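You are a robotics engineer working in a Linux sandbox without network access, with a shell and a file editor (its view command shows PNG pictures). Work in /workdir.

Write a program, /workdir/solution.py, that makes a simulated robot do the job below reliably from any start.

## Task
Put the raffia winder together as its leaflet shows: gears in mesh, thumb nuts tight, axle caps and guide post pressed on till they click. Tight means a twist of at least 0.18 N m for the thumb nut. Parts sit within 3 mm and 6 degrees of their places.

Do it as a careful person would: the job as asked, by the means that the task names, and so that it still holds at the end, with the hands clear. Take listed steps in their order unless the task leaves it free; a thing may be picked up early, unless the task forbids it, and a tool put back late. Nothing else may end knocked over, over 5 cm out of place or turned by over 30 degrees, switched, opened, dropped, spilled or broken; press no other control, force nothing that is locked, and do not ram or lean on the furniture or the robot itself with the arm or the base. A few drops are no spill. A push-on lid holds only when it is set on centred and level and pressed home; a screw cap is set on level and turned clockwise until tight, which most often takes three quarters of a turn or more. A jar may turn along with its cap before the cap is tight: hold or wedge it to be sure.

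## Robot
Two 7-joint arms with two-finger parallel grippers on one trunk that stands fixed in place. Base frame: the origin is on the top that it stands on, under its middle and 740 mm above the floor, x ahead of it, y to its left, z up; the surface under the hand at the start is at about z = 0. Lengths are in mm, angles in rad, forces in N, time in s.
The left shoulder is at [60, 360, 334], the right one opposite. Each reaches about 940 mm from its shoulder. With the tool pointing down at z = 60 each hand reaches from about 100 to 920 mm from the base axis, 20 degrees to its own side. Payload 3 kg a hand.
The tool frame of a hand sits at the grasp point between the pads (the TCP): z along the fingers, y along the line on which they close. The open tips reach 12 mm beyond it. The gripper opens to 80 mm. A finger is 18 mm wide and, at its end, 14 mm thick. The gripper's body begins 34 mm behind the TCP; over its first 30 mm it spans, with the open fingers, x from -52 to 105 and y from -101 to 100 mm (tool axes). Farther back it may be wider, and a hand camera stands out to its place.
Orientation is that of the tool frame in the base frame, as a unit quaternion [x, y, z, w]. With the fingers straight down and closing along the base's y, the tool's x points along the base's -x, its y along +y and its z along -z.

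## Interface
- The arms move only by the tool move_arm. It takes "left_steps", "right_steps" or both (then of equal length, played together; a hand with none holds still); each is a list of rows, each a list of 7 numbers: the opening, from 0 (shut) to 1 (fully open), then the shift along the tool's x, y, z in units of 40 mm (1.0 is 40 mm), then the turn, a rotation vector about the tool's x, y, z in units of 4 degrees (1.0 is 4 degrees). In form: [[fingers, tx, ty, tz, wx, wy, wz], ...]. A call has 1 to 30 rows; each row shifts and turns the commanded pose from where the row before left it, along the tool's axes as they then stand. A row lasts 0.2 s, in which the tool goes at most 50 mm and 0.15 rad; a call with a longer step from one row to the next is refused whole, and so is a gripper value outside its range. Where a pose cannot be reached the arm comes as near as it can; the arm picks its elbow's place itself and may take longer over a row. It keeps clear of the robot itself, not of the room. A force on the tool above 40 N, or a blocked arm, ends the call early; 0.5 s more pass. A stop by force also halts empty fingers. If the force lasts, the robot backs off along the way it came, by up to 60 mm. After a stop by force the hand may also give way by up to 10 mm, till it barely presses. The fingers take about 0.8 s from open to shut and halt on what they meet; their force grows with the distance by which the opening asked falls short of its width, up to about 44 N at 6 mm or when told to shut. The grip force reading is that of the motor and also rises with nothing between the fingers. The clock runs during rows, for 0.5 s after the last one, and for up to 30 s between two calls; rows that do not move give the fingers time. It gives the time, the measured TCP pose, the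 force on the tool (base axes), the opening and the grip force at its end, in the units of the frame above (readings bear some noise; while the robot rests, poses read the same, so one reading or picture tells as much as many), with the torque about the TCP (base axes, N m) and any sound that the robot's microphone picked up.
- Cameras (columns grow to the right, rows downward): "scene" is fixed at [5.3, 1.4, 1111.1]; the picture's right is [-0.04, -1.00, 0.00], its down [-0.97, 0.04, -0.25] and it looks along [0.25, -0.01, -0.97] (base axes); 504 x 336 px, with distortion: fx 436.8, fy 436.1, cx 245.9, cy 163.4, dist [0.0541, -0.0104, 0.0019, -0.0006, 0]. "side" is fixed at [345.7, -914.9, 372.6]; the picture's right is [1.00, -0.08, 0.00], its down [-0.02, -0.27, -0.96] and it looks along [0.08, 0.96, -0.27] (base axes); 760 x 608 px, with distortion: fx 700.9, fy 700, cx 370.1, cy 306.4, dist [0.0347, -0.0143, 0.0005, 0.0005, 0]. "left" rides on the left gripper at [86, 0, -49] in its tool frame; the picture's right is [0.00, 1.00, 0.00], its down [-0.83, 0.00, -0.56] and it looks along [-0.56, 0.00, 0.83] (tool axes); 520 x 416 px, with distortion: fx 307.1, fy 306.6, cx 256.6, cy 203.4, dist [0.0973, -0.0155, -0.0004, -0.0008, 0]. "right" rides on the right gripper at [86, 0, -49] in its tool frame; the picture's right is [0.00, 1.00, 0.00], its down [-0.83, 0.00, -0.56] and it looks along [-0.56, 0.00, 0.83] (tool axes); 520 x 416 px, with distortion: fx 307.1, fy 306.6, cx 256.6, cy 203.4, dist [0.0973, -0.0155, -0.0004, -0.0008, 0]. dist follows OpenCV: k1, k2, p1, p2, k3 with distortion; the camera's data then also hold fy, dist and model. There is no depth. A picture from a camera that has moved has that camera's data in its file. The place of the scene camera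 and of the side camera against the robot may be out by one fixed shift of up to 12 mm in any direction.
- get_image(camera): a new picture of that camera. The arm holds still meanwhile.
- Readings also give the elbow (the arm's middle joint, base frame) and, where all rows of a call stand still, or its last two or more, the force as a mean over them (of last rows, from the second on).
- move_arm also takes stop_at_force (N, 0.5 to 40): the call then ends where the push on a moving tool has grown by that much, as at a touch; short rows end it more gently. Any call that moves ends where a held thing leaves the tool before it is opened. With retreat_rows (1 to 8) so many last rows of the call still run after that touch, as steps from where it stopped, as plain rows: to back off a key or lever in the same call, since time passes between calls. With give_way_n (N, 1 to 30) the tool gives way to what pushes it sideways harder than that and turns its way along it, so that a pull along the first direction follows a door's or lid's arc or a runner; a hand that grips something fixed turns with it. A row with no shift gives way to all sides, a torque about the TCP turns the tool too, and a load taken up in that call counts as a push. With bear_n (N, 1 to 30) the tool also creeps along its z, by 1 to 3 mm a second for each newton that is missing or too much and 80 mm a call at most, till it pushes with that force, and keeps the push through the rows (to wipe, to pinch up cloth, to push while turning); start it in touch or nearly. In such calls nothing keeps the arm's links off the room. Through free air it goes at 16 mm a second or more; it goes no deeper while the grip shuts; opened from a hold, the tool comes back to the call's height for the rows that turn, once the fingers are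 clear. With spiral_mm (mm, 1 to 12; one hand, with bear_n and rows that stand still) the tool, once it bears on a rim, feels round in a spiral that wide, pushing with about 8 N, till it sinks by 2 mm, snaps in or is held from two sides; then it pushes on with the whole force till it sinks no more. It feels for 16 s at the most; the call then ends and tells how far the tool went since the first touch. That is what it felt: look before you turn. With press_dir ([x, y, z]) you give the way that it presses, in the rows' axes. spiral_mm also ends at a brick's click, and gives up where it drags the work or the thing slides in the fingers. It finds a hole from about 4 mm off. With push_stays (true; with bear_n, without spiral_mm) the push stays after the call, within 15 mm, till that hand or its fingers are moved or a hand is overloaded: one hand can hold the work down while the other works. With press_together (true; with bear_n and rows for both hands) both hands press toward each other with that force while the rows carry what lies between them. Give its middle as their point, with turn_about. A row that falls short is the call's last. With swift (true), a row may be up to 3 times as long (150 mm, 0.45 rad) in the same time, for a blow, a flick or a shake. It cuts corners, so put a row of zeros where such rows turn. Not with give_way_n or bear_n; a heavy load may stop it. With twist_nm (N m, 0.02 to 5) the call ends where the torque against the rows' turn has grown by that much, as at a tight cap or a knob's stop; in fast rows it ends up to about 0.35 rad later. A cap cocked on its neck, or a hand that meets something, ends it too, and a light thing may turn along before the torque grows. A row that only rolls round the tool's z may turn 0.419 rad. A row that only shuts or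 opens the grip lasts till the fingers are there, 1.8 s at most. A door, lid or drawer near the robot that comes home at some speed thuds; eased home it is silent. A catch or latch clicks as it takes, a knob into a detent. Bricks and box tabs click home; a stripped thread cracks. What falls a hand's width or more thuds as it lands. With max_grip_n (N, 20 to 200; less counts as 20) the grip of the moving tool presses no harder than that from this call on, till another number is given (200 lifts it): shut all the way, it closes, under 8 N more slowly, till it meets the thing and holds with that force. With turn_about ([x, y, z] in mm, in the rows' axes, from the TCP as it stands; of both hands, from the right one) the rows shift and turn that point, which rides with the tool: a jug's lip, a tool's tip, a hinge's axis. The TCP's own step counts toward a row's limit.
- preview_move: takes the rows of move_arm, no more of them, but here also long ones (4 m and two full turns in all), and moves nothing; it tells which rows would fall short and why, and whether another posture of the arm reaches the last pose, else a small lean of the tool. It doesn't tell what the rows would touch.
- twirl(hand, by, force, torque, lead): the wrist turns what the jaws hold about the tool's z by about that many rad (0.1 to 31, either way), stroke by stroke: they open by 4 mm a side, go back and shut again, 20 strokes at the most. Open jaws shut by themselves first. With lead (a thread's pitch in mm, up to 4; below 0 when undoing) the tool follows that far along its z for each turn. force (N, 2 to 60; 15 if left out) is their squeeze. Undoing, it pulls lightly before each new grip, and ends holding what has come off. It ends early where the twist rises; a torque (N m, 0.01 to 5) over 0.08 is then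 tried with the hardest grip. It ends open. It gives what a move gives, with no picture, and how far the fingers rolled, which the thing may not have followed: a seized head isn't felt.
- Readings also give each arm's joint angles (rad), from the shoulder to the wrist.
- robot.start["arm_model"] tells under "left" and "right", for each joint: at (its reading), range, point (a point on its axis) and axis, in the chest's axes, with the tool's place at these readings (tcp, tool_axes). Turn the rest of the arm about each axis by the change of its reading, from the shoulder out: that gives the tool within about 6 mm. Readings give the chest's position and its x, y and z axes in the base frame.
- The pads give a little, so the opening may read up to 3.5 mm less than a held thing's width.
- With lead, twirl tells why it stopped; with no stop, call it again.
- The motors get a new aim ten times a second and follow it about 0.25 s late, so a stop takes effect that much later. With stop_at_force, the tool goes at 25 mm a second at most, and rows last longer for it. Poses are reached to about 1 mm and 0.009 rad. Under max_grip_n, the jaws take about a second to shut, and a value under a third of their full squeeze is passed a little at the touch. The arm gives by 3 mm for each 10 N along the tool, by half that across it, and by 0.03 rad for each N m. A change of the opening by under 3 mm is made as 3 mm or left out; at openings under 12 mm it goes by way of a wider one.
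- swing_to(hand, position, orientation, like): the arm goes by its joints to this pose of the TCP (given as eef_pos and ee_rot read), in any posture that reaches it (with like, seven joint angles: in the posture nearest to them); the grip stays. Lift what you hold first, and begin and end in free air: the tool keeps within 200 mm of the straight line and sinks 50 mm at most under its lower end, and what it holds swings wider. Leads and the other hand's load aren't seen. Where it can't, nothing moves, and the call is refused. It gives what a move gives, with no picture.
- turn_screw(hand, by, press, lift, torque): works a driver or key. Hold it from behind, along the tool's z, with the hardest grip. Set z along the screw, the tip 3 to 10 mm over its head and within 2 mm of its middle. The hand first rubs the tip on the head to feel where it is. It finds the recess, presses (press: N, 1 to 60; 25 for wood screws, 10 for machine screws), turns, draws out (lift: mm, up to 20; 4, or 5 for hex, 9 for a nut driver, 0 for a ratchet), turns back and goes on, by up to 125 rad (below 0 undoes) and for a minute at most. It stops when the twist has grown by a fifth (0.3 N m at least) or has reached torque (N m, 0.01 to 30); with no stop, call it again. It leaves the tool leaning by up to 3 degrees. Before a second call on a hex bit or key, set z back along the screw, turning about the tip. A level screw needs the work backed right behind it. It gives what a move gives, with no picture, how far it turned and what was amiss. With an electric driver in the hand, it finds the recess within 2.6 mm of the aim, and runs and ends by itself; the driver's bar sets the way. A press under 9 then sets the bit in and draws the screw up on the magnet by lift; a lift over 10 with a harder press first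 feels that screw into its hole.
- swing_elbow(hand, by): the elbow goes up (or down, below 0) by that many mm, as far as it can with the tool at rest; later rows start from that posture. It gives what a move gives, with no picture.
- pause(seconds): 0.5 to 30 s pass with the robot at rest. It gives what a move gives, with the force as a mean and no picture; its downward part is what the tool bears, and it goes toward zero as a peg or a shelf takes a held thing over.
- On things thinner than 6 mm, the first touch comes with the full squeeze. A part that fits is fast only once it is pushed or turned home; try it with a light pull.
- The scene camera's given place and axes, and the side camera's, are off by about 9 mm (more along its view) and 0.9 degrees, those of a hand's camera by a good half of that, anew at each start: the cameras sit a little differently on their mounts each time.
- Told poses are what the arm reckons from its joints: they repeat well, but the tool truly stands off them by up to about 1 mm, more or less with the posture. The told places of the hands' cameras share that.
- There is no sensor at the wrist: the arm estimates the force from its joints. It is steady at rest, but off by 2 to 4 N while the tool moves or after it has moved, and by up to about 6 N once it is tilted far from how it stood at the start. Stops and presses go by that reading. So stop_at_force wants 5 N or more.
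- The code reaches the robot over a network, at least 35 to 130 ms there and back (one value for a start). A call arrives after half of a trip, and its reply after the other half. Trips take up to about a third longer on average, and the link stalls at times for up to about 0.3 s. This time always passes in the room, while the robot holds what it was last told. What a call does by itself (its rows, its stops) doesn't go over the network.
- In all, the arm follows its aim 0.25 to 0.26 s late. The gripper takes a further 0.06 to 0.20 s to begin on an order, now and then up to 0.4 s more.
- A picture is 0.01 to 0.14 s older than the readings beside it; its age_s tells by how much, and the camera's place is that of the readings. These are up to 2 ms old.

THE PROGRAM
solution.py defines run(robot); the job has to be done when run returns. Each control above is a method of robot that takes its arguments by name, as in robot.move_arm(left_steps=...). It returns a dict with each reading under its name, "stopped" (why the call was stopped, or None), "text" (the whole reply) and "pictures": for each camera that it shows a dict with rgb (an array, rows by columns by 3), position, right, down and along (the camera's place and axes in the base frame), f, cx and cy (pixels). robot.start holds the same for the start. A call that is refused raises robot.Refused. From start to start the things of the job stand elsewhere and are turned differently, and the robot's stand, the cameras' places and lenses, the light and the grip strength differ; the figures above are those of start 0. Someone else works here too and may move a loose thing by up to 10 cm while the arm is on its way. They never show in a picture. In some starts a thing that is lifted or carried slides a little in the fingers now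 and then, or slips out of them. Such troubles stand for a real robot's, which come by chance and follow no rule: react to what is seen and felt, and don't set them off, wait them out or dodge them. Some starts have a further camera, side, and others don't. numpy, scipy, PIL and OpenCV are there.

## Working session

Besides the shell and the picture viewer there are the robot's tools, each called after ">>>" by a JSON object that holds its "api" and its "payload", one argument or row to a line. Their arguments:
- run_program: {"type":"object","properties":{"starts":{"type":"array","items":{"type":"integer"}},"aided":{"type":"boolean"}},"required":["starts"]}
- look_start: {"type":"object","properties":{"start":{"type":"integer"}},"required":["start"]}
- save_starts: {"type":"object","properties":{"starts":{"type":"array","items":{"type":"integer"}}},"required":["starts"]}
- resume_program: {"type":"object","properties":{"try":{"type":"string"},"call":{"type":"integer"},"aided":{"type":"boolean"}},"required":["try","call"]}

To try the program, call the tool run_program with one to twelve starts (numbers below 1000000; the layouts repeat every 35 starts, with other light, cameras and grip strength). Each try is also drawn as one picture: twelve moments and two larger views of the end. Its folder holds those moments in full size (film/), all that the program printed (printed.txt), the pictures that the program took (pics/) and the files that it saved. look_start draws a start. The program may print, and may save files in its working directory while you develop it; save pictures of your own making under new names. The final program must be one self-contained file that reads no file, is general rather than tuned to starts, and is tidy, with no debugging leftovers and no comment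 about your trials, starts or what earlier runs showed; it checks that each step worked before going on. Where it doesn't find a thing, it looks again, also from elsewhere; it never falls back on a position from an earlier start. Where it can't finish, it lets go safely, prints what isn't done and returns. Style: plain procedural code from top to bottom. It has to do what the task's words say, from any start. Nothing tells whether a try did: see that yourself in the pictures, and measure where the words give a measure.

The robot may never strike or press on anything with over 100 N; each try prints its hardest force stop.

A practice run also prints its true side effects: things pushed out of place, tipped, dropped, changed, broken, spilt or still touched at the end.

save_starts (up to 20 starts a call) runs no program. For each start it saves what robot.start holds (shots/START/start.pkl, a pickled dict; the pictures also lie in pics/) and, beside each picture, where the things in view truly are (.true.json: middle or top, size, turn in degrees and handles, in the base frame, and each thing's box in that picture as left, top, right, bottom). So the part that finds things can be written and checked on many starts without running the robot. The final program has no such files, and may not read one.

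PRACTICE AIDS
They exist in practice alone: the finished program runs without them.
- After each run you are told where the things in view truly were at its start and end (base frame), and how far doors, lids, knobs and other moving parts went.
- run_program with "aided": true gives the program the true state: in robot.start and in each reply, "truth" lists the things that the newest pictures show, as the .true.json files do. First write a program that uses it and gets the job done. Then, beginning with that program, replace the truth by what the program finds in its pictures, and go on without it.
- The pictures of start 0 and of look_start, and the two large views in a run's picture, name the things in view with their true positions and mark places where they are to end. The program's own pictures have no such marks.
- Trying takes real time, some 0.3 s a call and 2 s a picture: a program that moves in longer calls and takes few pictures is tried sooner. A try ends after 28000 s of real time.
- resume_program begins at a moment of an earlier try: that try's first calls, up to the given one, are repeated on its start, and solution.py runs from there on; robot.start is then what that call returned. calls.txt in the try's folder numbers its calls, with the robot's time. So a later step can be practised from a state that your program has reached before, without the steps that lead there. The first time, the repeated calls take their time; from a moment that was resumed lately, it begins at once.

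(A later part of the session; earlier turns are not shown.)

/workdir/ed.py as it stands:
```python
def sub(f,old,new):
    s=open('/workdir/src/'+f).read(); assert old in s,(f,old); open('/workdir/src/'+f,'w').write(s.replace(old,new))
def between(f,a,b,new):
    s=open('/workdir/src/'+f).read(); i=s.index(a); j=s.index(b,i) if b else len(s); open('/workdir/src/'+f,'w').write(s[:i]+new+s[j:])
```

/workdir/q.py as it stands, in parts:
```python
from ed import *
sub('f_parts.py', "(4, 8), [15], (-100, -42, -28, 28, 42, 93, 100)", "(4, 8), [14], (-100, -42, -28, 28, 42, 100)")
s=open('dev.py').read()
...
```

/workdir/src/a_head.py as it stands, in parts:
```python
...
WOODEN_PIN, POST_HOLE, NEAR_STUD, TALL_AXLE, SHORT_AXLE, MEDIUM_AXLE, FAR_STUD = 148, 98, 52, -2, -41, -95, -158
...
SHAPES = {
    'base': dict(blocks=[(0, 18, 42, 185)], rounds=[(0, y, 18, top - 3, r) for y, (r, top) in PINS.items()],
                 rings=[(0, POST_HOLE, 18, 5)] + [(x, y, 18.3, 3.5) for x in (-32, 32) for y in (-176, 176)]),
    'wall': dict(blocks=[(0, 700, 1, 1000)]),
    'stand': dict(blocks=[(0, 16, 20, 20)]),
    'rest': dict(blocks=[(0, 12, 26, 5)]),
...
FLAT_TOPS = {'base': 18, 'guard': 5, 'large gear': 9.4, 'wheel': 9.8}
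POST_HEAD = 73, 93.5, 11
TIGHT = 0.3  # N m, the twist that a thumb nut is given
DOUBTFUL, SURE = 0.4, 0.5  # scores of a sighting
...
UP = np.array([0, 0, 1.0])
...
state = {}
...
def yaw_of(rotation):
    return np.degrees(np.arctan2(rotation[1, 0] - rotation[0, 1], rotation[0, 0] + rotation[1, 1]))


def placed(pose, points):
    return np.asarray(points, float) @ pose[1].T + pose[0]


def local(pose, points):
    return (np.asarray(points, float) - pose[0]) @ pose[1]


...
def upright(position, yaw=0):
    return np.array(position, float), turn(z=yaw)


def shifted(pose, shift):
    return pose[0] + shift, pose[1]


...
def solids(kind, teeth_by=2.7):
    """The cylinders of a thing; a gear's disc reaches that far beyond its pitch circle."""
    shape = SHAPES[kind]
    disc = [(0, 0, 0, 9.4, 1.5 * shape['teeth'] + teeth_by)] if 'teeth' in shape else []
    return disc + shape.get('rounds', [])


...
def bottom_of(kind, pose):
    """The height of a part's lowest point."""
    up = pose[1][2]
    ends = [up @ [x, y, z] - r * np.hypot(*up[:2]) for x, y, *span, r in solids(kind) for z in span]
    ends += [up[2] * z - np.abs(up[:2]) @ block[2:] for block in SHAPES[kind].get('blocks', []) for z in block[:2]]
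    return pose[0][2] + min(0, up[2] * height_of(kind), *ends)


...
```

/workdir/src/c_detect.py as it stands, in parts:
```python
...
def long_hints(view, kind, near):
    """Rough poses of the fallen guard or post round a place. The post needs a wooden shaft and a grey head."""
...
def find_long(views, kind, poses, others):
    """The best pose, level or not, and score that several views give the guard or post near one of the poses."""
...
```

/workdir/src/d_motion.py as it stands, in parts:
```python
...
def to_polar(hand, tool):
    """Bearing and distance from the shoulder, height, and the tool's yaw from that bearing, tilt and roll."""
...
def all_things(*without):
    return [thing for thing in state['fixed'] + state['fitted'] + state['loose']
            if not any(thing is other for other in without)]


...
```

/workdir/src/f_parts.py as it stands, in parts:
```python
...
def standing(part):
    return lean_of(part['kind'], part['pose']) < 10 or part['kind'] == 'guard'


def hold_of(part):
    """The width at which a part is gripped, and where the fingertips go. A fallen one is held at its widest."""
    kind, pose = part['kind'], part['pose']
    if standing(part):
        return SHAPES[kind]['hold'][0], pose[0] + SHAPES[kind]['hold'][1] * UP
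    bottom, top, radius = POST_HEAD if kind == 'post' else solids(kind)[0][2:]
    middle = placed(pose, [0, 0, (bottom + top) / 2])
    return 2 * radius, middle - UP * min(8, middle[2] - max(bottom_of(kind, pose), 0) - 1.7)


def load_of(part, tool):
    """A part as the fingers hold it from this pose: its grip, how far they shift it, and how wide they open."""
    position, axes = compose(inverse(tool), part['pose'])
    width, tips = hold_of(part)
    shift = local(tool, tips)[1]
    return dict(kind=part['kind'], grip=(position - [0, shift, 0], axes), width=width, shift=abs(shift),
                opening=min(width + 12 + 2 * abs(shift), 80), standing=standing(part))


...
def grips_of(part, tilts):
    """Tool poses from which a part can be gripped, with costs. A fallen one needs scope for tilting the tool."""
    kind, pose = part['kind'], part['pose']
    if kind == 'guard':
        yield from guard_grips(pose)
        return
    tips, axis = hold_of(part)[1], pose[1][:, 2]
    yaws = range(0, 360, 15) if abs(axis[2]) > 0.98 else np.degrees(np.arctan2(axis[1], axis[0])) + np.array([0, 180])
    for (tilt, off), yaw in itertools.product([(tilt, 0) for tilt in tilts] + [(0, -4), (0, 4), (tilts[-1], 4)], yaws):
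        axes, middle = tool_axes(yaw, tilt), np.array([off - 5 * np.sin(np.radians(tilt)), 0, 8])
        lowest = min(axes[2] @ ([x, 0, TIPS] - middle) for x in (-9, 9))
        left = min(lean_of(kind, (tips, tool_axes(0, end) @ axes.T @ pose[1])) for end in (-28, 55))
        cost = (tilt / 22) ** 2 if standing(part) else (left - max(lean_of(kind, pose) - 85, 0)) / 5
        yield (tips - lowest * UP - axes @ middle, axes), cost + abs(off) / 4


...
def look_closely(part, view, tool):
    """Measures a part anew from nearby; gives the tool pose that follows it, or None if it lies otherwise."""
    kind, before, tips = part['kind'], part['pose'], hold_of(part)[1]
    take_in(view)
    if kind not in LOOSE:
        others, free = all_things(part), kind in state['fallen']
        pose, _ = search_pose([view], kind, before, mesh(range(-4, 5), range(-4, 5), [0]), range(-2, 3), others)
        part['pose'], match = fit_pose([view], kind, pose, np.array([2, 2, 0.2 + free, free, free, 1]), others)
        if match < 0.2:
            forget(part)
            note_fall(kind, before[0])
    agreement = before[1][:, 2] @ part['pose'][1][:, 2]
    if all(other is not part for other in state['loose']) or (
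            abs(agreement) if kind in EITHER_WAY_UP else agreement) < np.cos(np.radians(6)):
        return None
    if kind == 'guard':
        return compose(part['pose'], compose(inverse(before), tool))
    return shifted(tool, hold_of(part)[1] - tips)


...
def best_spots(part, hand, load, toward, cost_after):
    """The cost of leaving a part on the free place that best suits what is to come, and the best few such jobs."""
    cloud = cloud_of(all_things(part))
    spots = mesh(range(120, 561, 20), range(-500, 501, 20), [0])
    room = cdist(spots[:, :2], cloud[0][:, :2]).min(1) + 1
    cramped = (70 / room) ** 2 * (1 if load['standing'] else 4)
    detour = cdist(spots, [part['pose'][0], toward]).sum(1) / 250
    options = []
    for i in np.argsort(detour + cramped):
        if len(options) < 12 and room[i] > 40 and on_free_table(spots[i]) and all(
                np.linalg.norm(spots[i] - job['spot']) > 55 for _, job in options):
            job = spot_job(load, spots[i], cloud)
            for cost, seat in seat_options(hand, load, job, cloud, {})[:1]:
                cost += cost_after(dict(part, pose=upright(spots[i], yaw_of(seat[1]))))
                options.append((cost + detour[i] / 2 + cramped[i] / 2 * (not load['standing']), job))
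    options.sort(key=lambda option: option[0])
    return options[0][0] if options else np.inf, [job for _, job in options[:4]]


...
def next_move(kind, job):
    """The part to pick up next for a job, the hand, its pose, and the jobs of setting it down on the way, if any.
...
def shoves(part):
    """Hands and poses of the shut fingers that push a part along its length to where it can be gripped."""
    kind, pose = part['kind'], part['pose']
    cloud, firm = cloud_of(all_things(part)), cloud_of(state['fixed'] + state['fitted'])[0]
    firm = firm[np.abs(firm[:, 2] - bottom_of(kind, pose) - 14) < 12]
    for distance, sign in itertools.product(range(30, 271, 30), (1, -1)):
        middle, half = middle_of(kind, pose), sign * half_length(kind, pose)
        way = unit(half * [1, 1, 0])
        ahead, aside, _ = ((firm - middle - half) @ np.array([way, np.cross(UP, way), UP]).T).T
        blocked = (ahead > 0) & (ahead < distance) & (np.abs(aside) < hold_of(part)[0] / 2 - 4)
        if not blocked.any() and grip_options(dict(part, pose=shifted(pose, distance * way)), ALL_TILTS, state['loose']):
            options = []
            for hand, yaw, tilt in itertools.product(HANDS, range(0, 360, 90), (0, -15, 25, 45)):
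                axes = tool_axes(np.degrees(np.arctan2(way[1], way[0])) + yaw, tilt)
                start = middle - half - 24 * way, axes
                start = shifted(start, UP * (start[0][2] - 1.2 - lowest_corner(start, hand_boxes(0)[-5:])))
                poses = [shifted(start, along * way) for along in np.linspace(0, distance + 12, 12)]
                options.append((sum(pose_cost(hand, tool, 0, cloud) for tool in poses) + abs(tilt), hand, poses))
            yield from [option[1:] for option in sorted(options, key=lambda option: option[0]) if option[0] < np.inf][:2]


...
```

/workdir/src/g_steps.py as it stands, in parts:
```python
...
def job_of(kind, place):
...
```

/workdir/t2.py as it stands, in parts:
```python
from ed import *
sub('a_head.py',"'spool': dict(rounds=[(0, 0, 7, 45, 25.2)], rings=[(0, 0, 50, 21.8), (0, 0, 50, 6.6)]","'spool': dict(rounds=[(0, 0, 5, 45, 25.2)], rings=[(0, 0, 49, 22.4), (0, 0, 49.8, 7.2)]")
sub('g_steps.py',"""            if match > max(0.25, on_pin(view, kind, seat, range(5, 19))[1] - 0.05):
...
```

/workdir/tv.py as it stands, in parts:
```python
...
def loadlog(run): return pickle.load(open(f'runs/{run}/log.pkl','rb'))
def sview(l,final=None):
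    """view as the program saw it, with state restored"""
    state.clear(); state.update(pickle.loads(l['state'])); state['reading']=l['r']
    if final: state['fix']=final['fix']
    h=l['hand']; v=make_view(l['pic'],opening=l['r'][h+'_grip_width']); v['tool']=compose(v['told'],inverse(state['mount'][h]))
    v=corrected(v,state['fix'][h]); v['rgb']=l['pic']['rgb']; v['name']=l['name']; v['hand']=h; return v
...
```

```bash
cd /workdir && export OMP_NUM_THREADS=1 OPENBLAS_NUM_THREADS=1 PYTHONPATH=.:$PYTHONPATH; cat > /tmp/e.py <<'E'
from ed import *
sub('a_head.py',"POST_HEAD = 73, 93.5, 11\n","POST_HOLDS = (83, 11), (57, 7.9), (29, 7.9)  # where the fallen post can be held, and its radius there\n")
between('f_parts.py','def hold_of','def load_of','''def holds_of(part):
    """The widths at which a part can be gripped, and where the fingertips go. A fallen one is held by its body."""
    kind, pose = part['kind'], part['pose']
    if standing(part):
        return [(SHAPES[kind]['hold'][0], pose[0] + SHAPES[kind]['hold'][1] * UP)]
    _, _, bottom, top, radius = solids(kind)[0]
    holds, lowest = [], max(bottom_of(kind, pose), 0) + 1.7
    for along, half in POST_HOLDS if kind == 'post' else [((bottom + top) / 2, radius)]:
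        middle = placed(pose, [0, 0, along])
        holds.append((2 * half, middle - UP * min(8, middle[2] - lowest)))
    return holds


def hold_at(part, tool):
    return min(holds_of(part), key=lambda hold: np.linalg.norm((hold[1] - tool[0])[:2]))


''')
sub('f_parts.py',"    width, tips = hold_of(part)\n","    width, tips = hold_at(part, tool)\n")
sub('f_parts.py',"    tips, axis = hold_of(part)[1], pose[1][:, 2]\n","    axis, stances = pose[1][:, 2], [(tilt, 0) for tilt in tilts] + [(0, -4), (0, 4), (tilts[-1], 4)]\n")
sub('f_parts.py',"    for (tilt, off), yaw in itertools.product([(tilt, 0) for tilt in tilts] + [(0, -4), (0, 4), (tilts[-1], 4)], yaws):","    for (_, tips), (tilt, off), yaw in itertools.product(holds_of(part), stances, yaws):")
sub('f_parts.py',"part['pose'], hold_of(part)[1]\n","part['pose'], hold_at(part, tool)[1]\n")
sub('f_parts.py',"shifted(tool, hold_of(part)[1] - tips)","shifted(tool, hold_at(part, tool)[1] - tips)")
sub('f_parts.py',"hold_of(part)[0] / 2 - 4","holds_of(part)[0][0] / 2 - 4")
sub('f_parts.py',"cost += cost_after(dict(part, pose=upright(spots[i], yaw_of(seat[1]))))","cost += cost_after(dict(part, pose=seat if part['kind'] == 'post' else upright(spots[i], yaw_of(seat[1]))))")
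E
python /tmp/e.py; cat > /tmp/t3.py <<'E'
from tv import *
L=loadlog('031_start3'); V=[sview(l) for l in L[-18:]]; near=state['last seen']['post']
W=[V[i] for i in (4,0,1)]; p,m=find_long(W,'post',long_hints(W[0],'post',near),all_things())
part=dict(kind='post',pose=p,score=1); state['loose'].append(part); job=job_of('post',POST_HOLE)
t0=time.time(); pa,h,t,aside=next_move('post',job)
if pa: print(h,to_polar(h,t),local(p,t[0]),aside and [j['spot'] for j in aside],time.time()-t0)
for h,P in itertools.islice(shoves(part),2): print(h,P[0][0],P[-1][0],to_polar(h,P[0]),time.time()-t0)
l=loadlog('031_start29')[-1]; v=sview(l); near=state['last seen']['guard']
t0=time.time(); p,m=find_long([v],'guard',long_hints(v,'guard',near),all_things()); print(p[0],m,time.time()-t0)
part=dict(kind='guard',pose=p,score=1); state['loose'].append(part)
t0=time.time()
for h,P in itertools.islice(shoves(part),4): print(h,P[0][0],P[-1][0],to_polar(h,P[0]),time.time()-t0)
E
python /tmp/t3.py
```

```text
right [ 35.57 522.42  29.75  41.23   0.     0.  ] [-3.28  0.25 24.13] [array([320., 100.,   0.]), array([260.,  80.,   0.]), array([460., 200.,   0.]), array([380., 120.,   0.])] 53.61189079284668
right [495.98  -9.16  43.09] [486.39 -50.06  43.09] [ 38.82 559.61  43.09 -52.02   0.     0.  ] 54.37160634994507
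left [495.98  -9.16  43.09] [486.39 -50.06  43.09] [-40.26 571.28  43.09  27.06   0.     0.  ] 54.37202835083008
[451.33  15.48   0.57] 0.8826174602194816 23.683411598205566
left [451.2  159.49  13.69] [451.38 -32.51  13.69] [ -27.14  439.59   13.69 -152.81    0.      0.  ] 2.705094337463379
right [451.2  159.49  13.69] [451.38 -32.51  13.69] [ 53.02 650.31  13.69 127.03   0.     0.  ] 2.70544171333313
left [451.2  159.49  13.69] [451.4  -62.51  13.69] [ -27.14  439.59   13.69 -152.81    0.      0.  ] 3.6232268810272217
right [451.2  159.49  13.69] [451.4  -62.51  13.69] [ 53.02 650.31  13.69 127.03   0.     0.  ] 3.623634099960327
```

```bash
cd /workdir; ls; wc -l src/*; cat mk.py; cat ed.py
```

```text
__pycache__
ba0.py
ba1.py
cams.pkl
cams24.pkl
cmp.py
dev.py
ds.pkl
ds1.py
ds2.py
ds3.py
ds4.py
ds5.py
ds6.py
ds7.py
ds8.py
ds_39.pkl
ds_64.pkl
ed.py
evf.py
ex.py
ex2.py
extra.py
extra_drop.py
extra_lay.py
fing.pkl
fing.py
fing2.py
fix24.pkl
hard.py
kin.py
leaflets.pkl
lf.py
lib0.py
mech.py
mk.py
mk.sh
mont.py
obs.py
pics
pr.sh
q.py
q2.py
reach.py
rs.py
runs
sh.py
shots
sim.py
solution.py
src
st.py
st2.py
start0
t.py
t1.py
t2.py
tv.py
v
v1.py
v2.py
v3.py
v4.py
v5.py
vis0.py
vis1.py
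  329 src/a_head.py
  251 src/b_vision.py
  218 src/c_detect.py
  296 src/d_motion.py
  144 src/e_map.py
  369 src/f_parts.py
  294 src/g_steps.py
 1901 total
# python mk.py [until] [run_dir step] ; extra.py is appended when present and EXTRA=1
import sys,os,base64,pickle
src=''.join(open('src/'+f).read() for f in sorted(os.listdir('src')) if f.endswith('.py'))
if sys.argv[1:2]==['final']: open('solution.py','w').write(src); sys.exit()
until=int(sys.argv[1]) if len(sys.argv)>1 else 99
res=''
if len(sys.argv)>3:
    b=open(f'runs/{sys.argv[2]}/state_{sys.argv[3]}.pkl','rb').read();res=base64.b64encode(b).decode();print('resume at call',pickle.loads(b)['n'])
extra=open('extra.py').read() if os.environ.get('EXTRA') else ''
open('solution.py','w').write(src+extra+open('dev.py').read()+f'\nUNTIL={until}\nRESUME={res!r}\n'+("DEV['verbose']=1\n" if os.environ.get('V') else ''))
def sub(f,old,new):
    s=open('/workdir/src/'+f).read(); assert old in s,(f,old); open('/workdir/src/'+f,'w').write(s.replace(old,new))
def between(f,a,b,new):
    s=open('/workdir/src/'+f).read(); i=s.index(a); j=s.index(b,i) if b else len(s); open('/workdir/src/'+f,'w').write(s[:i]+new+s[j:])
```

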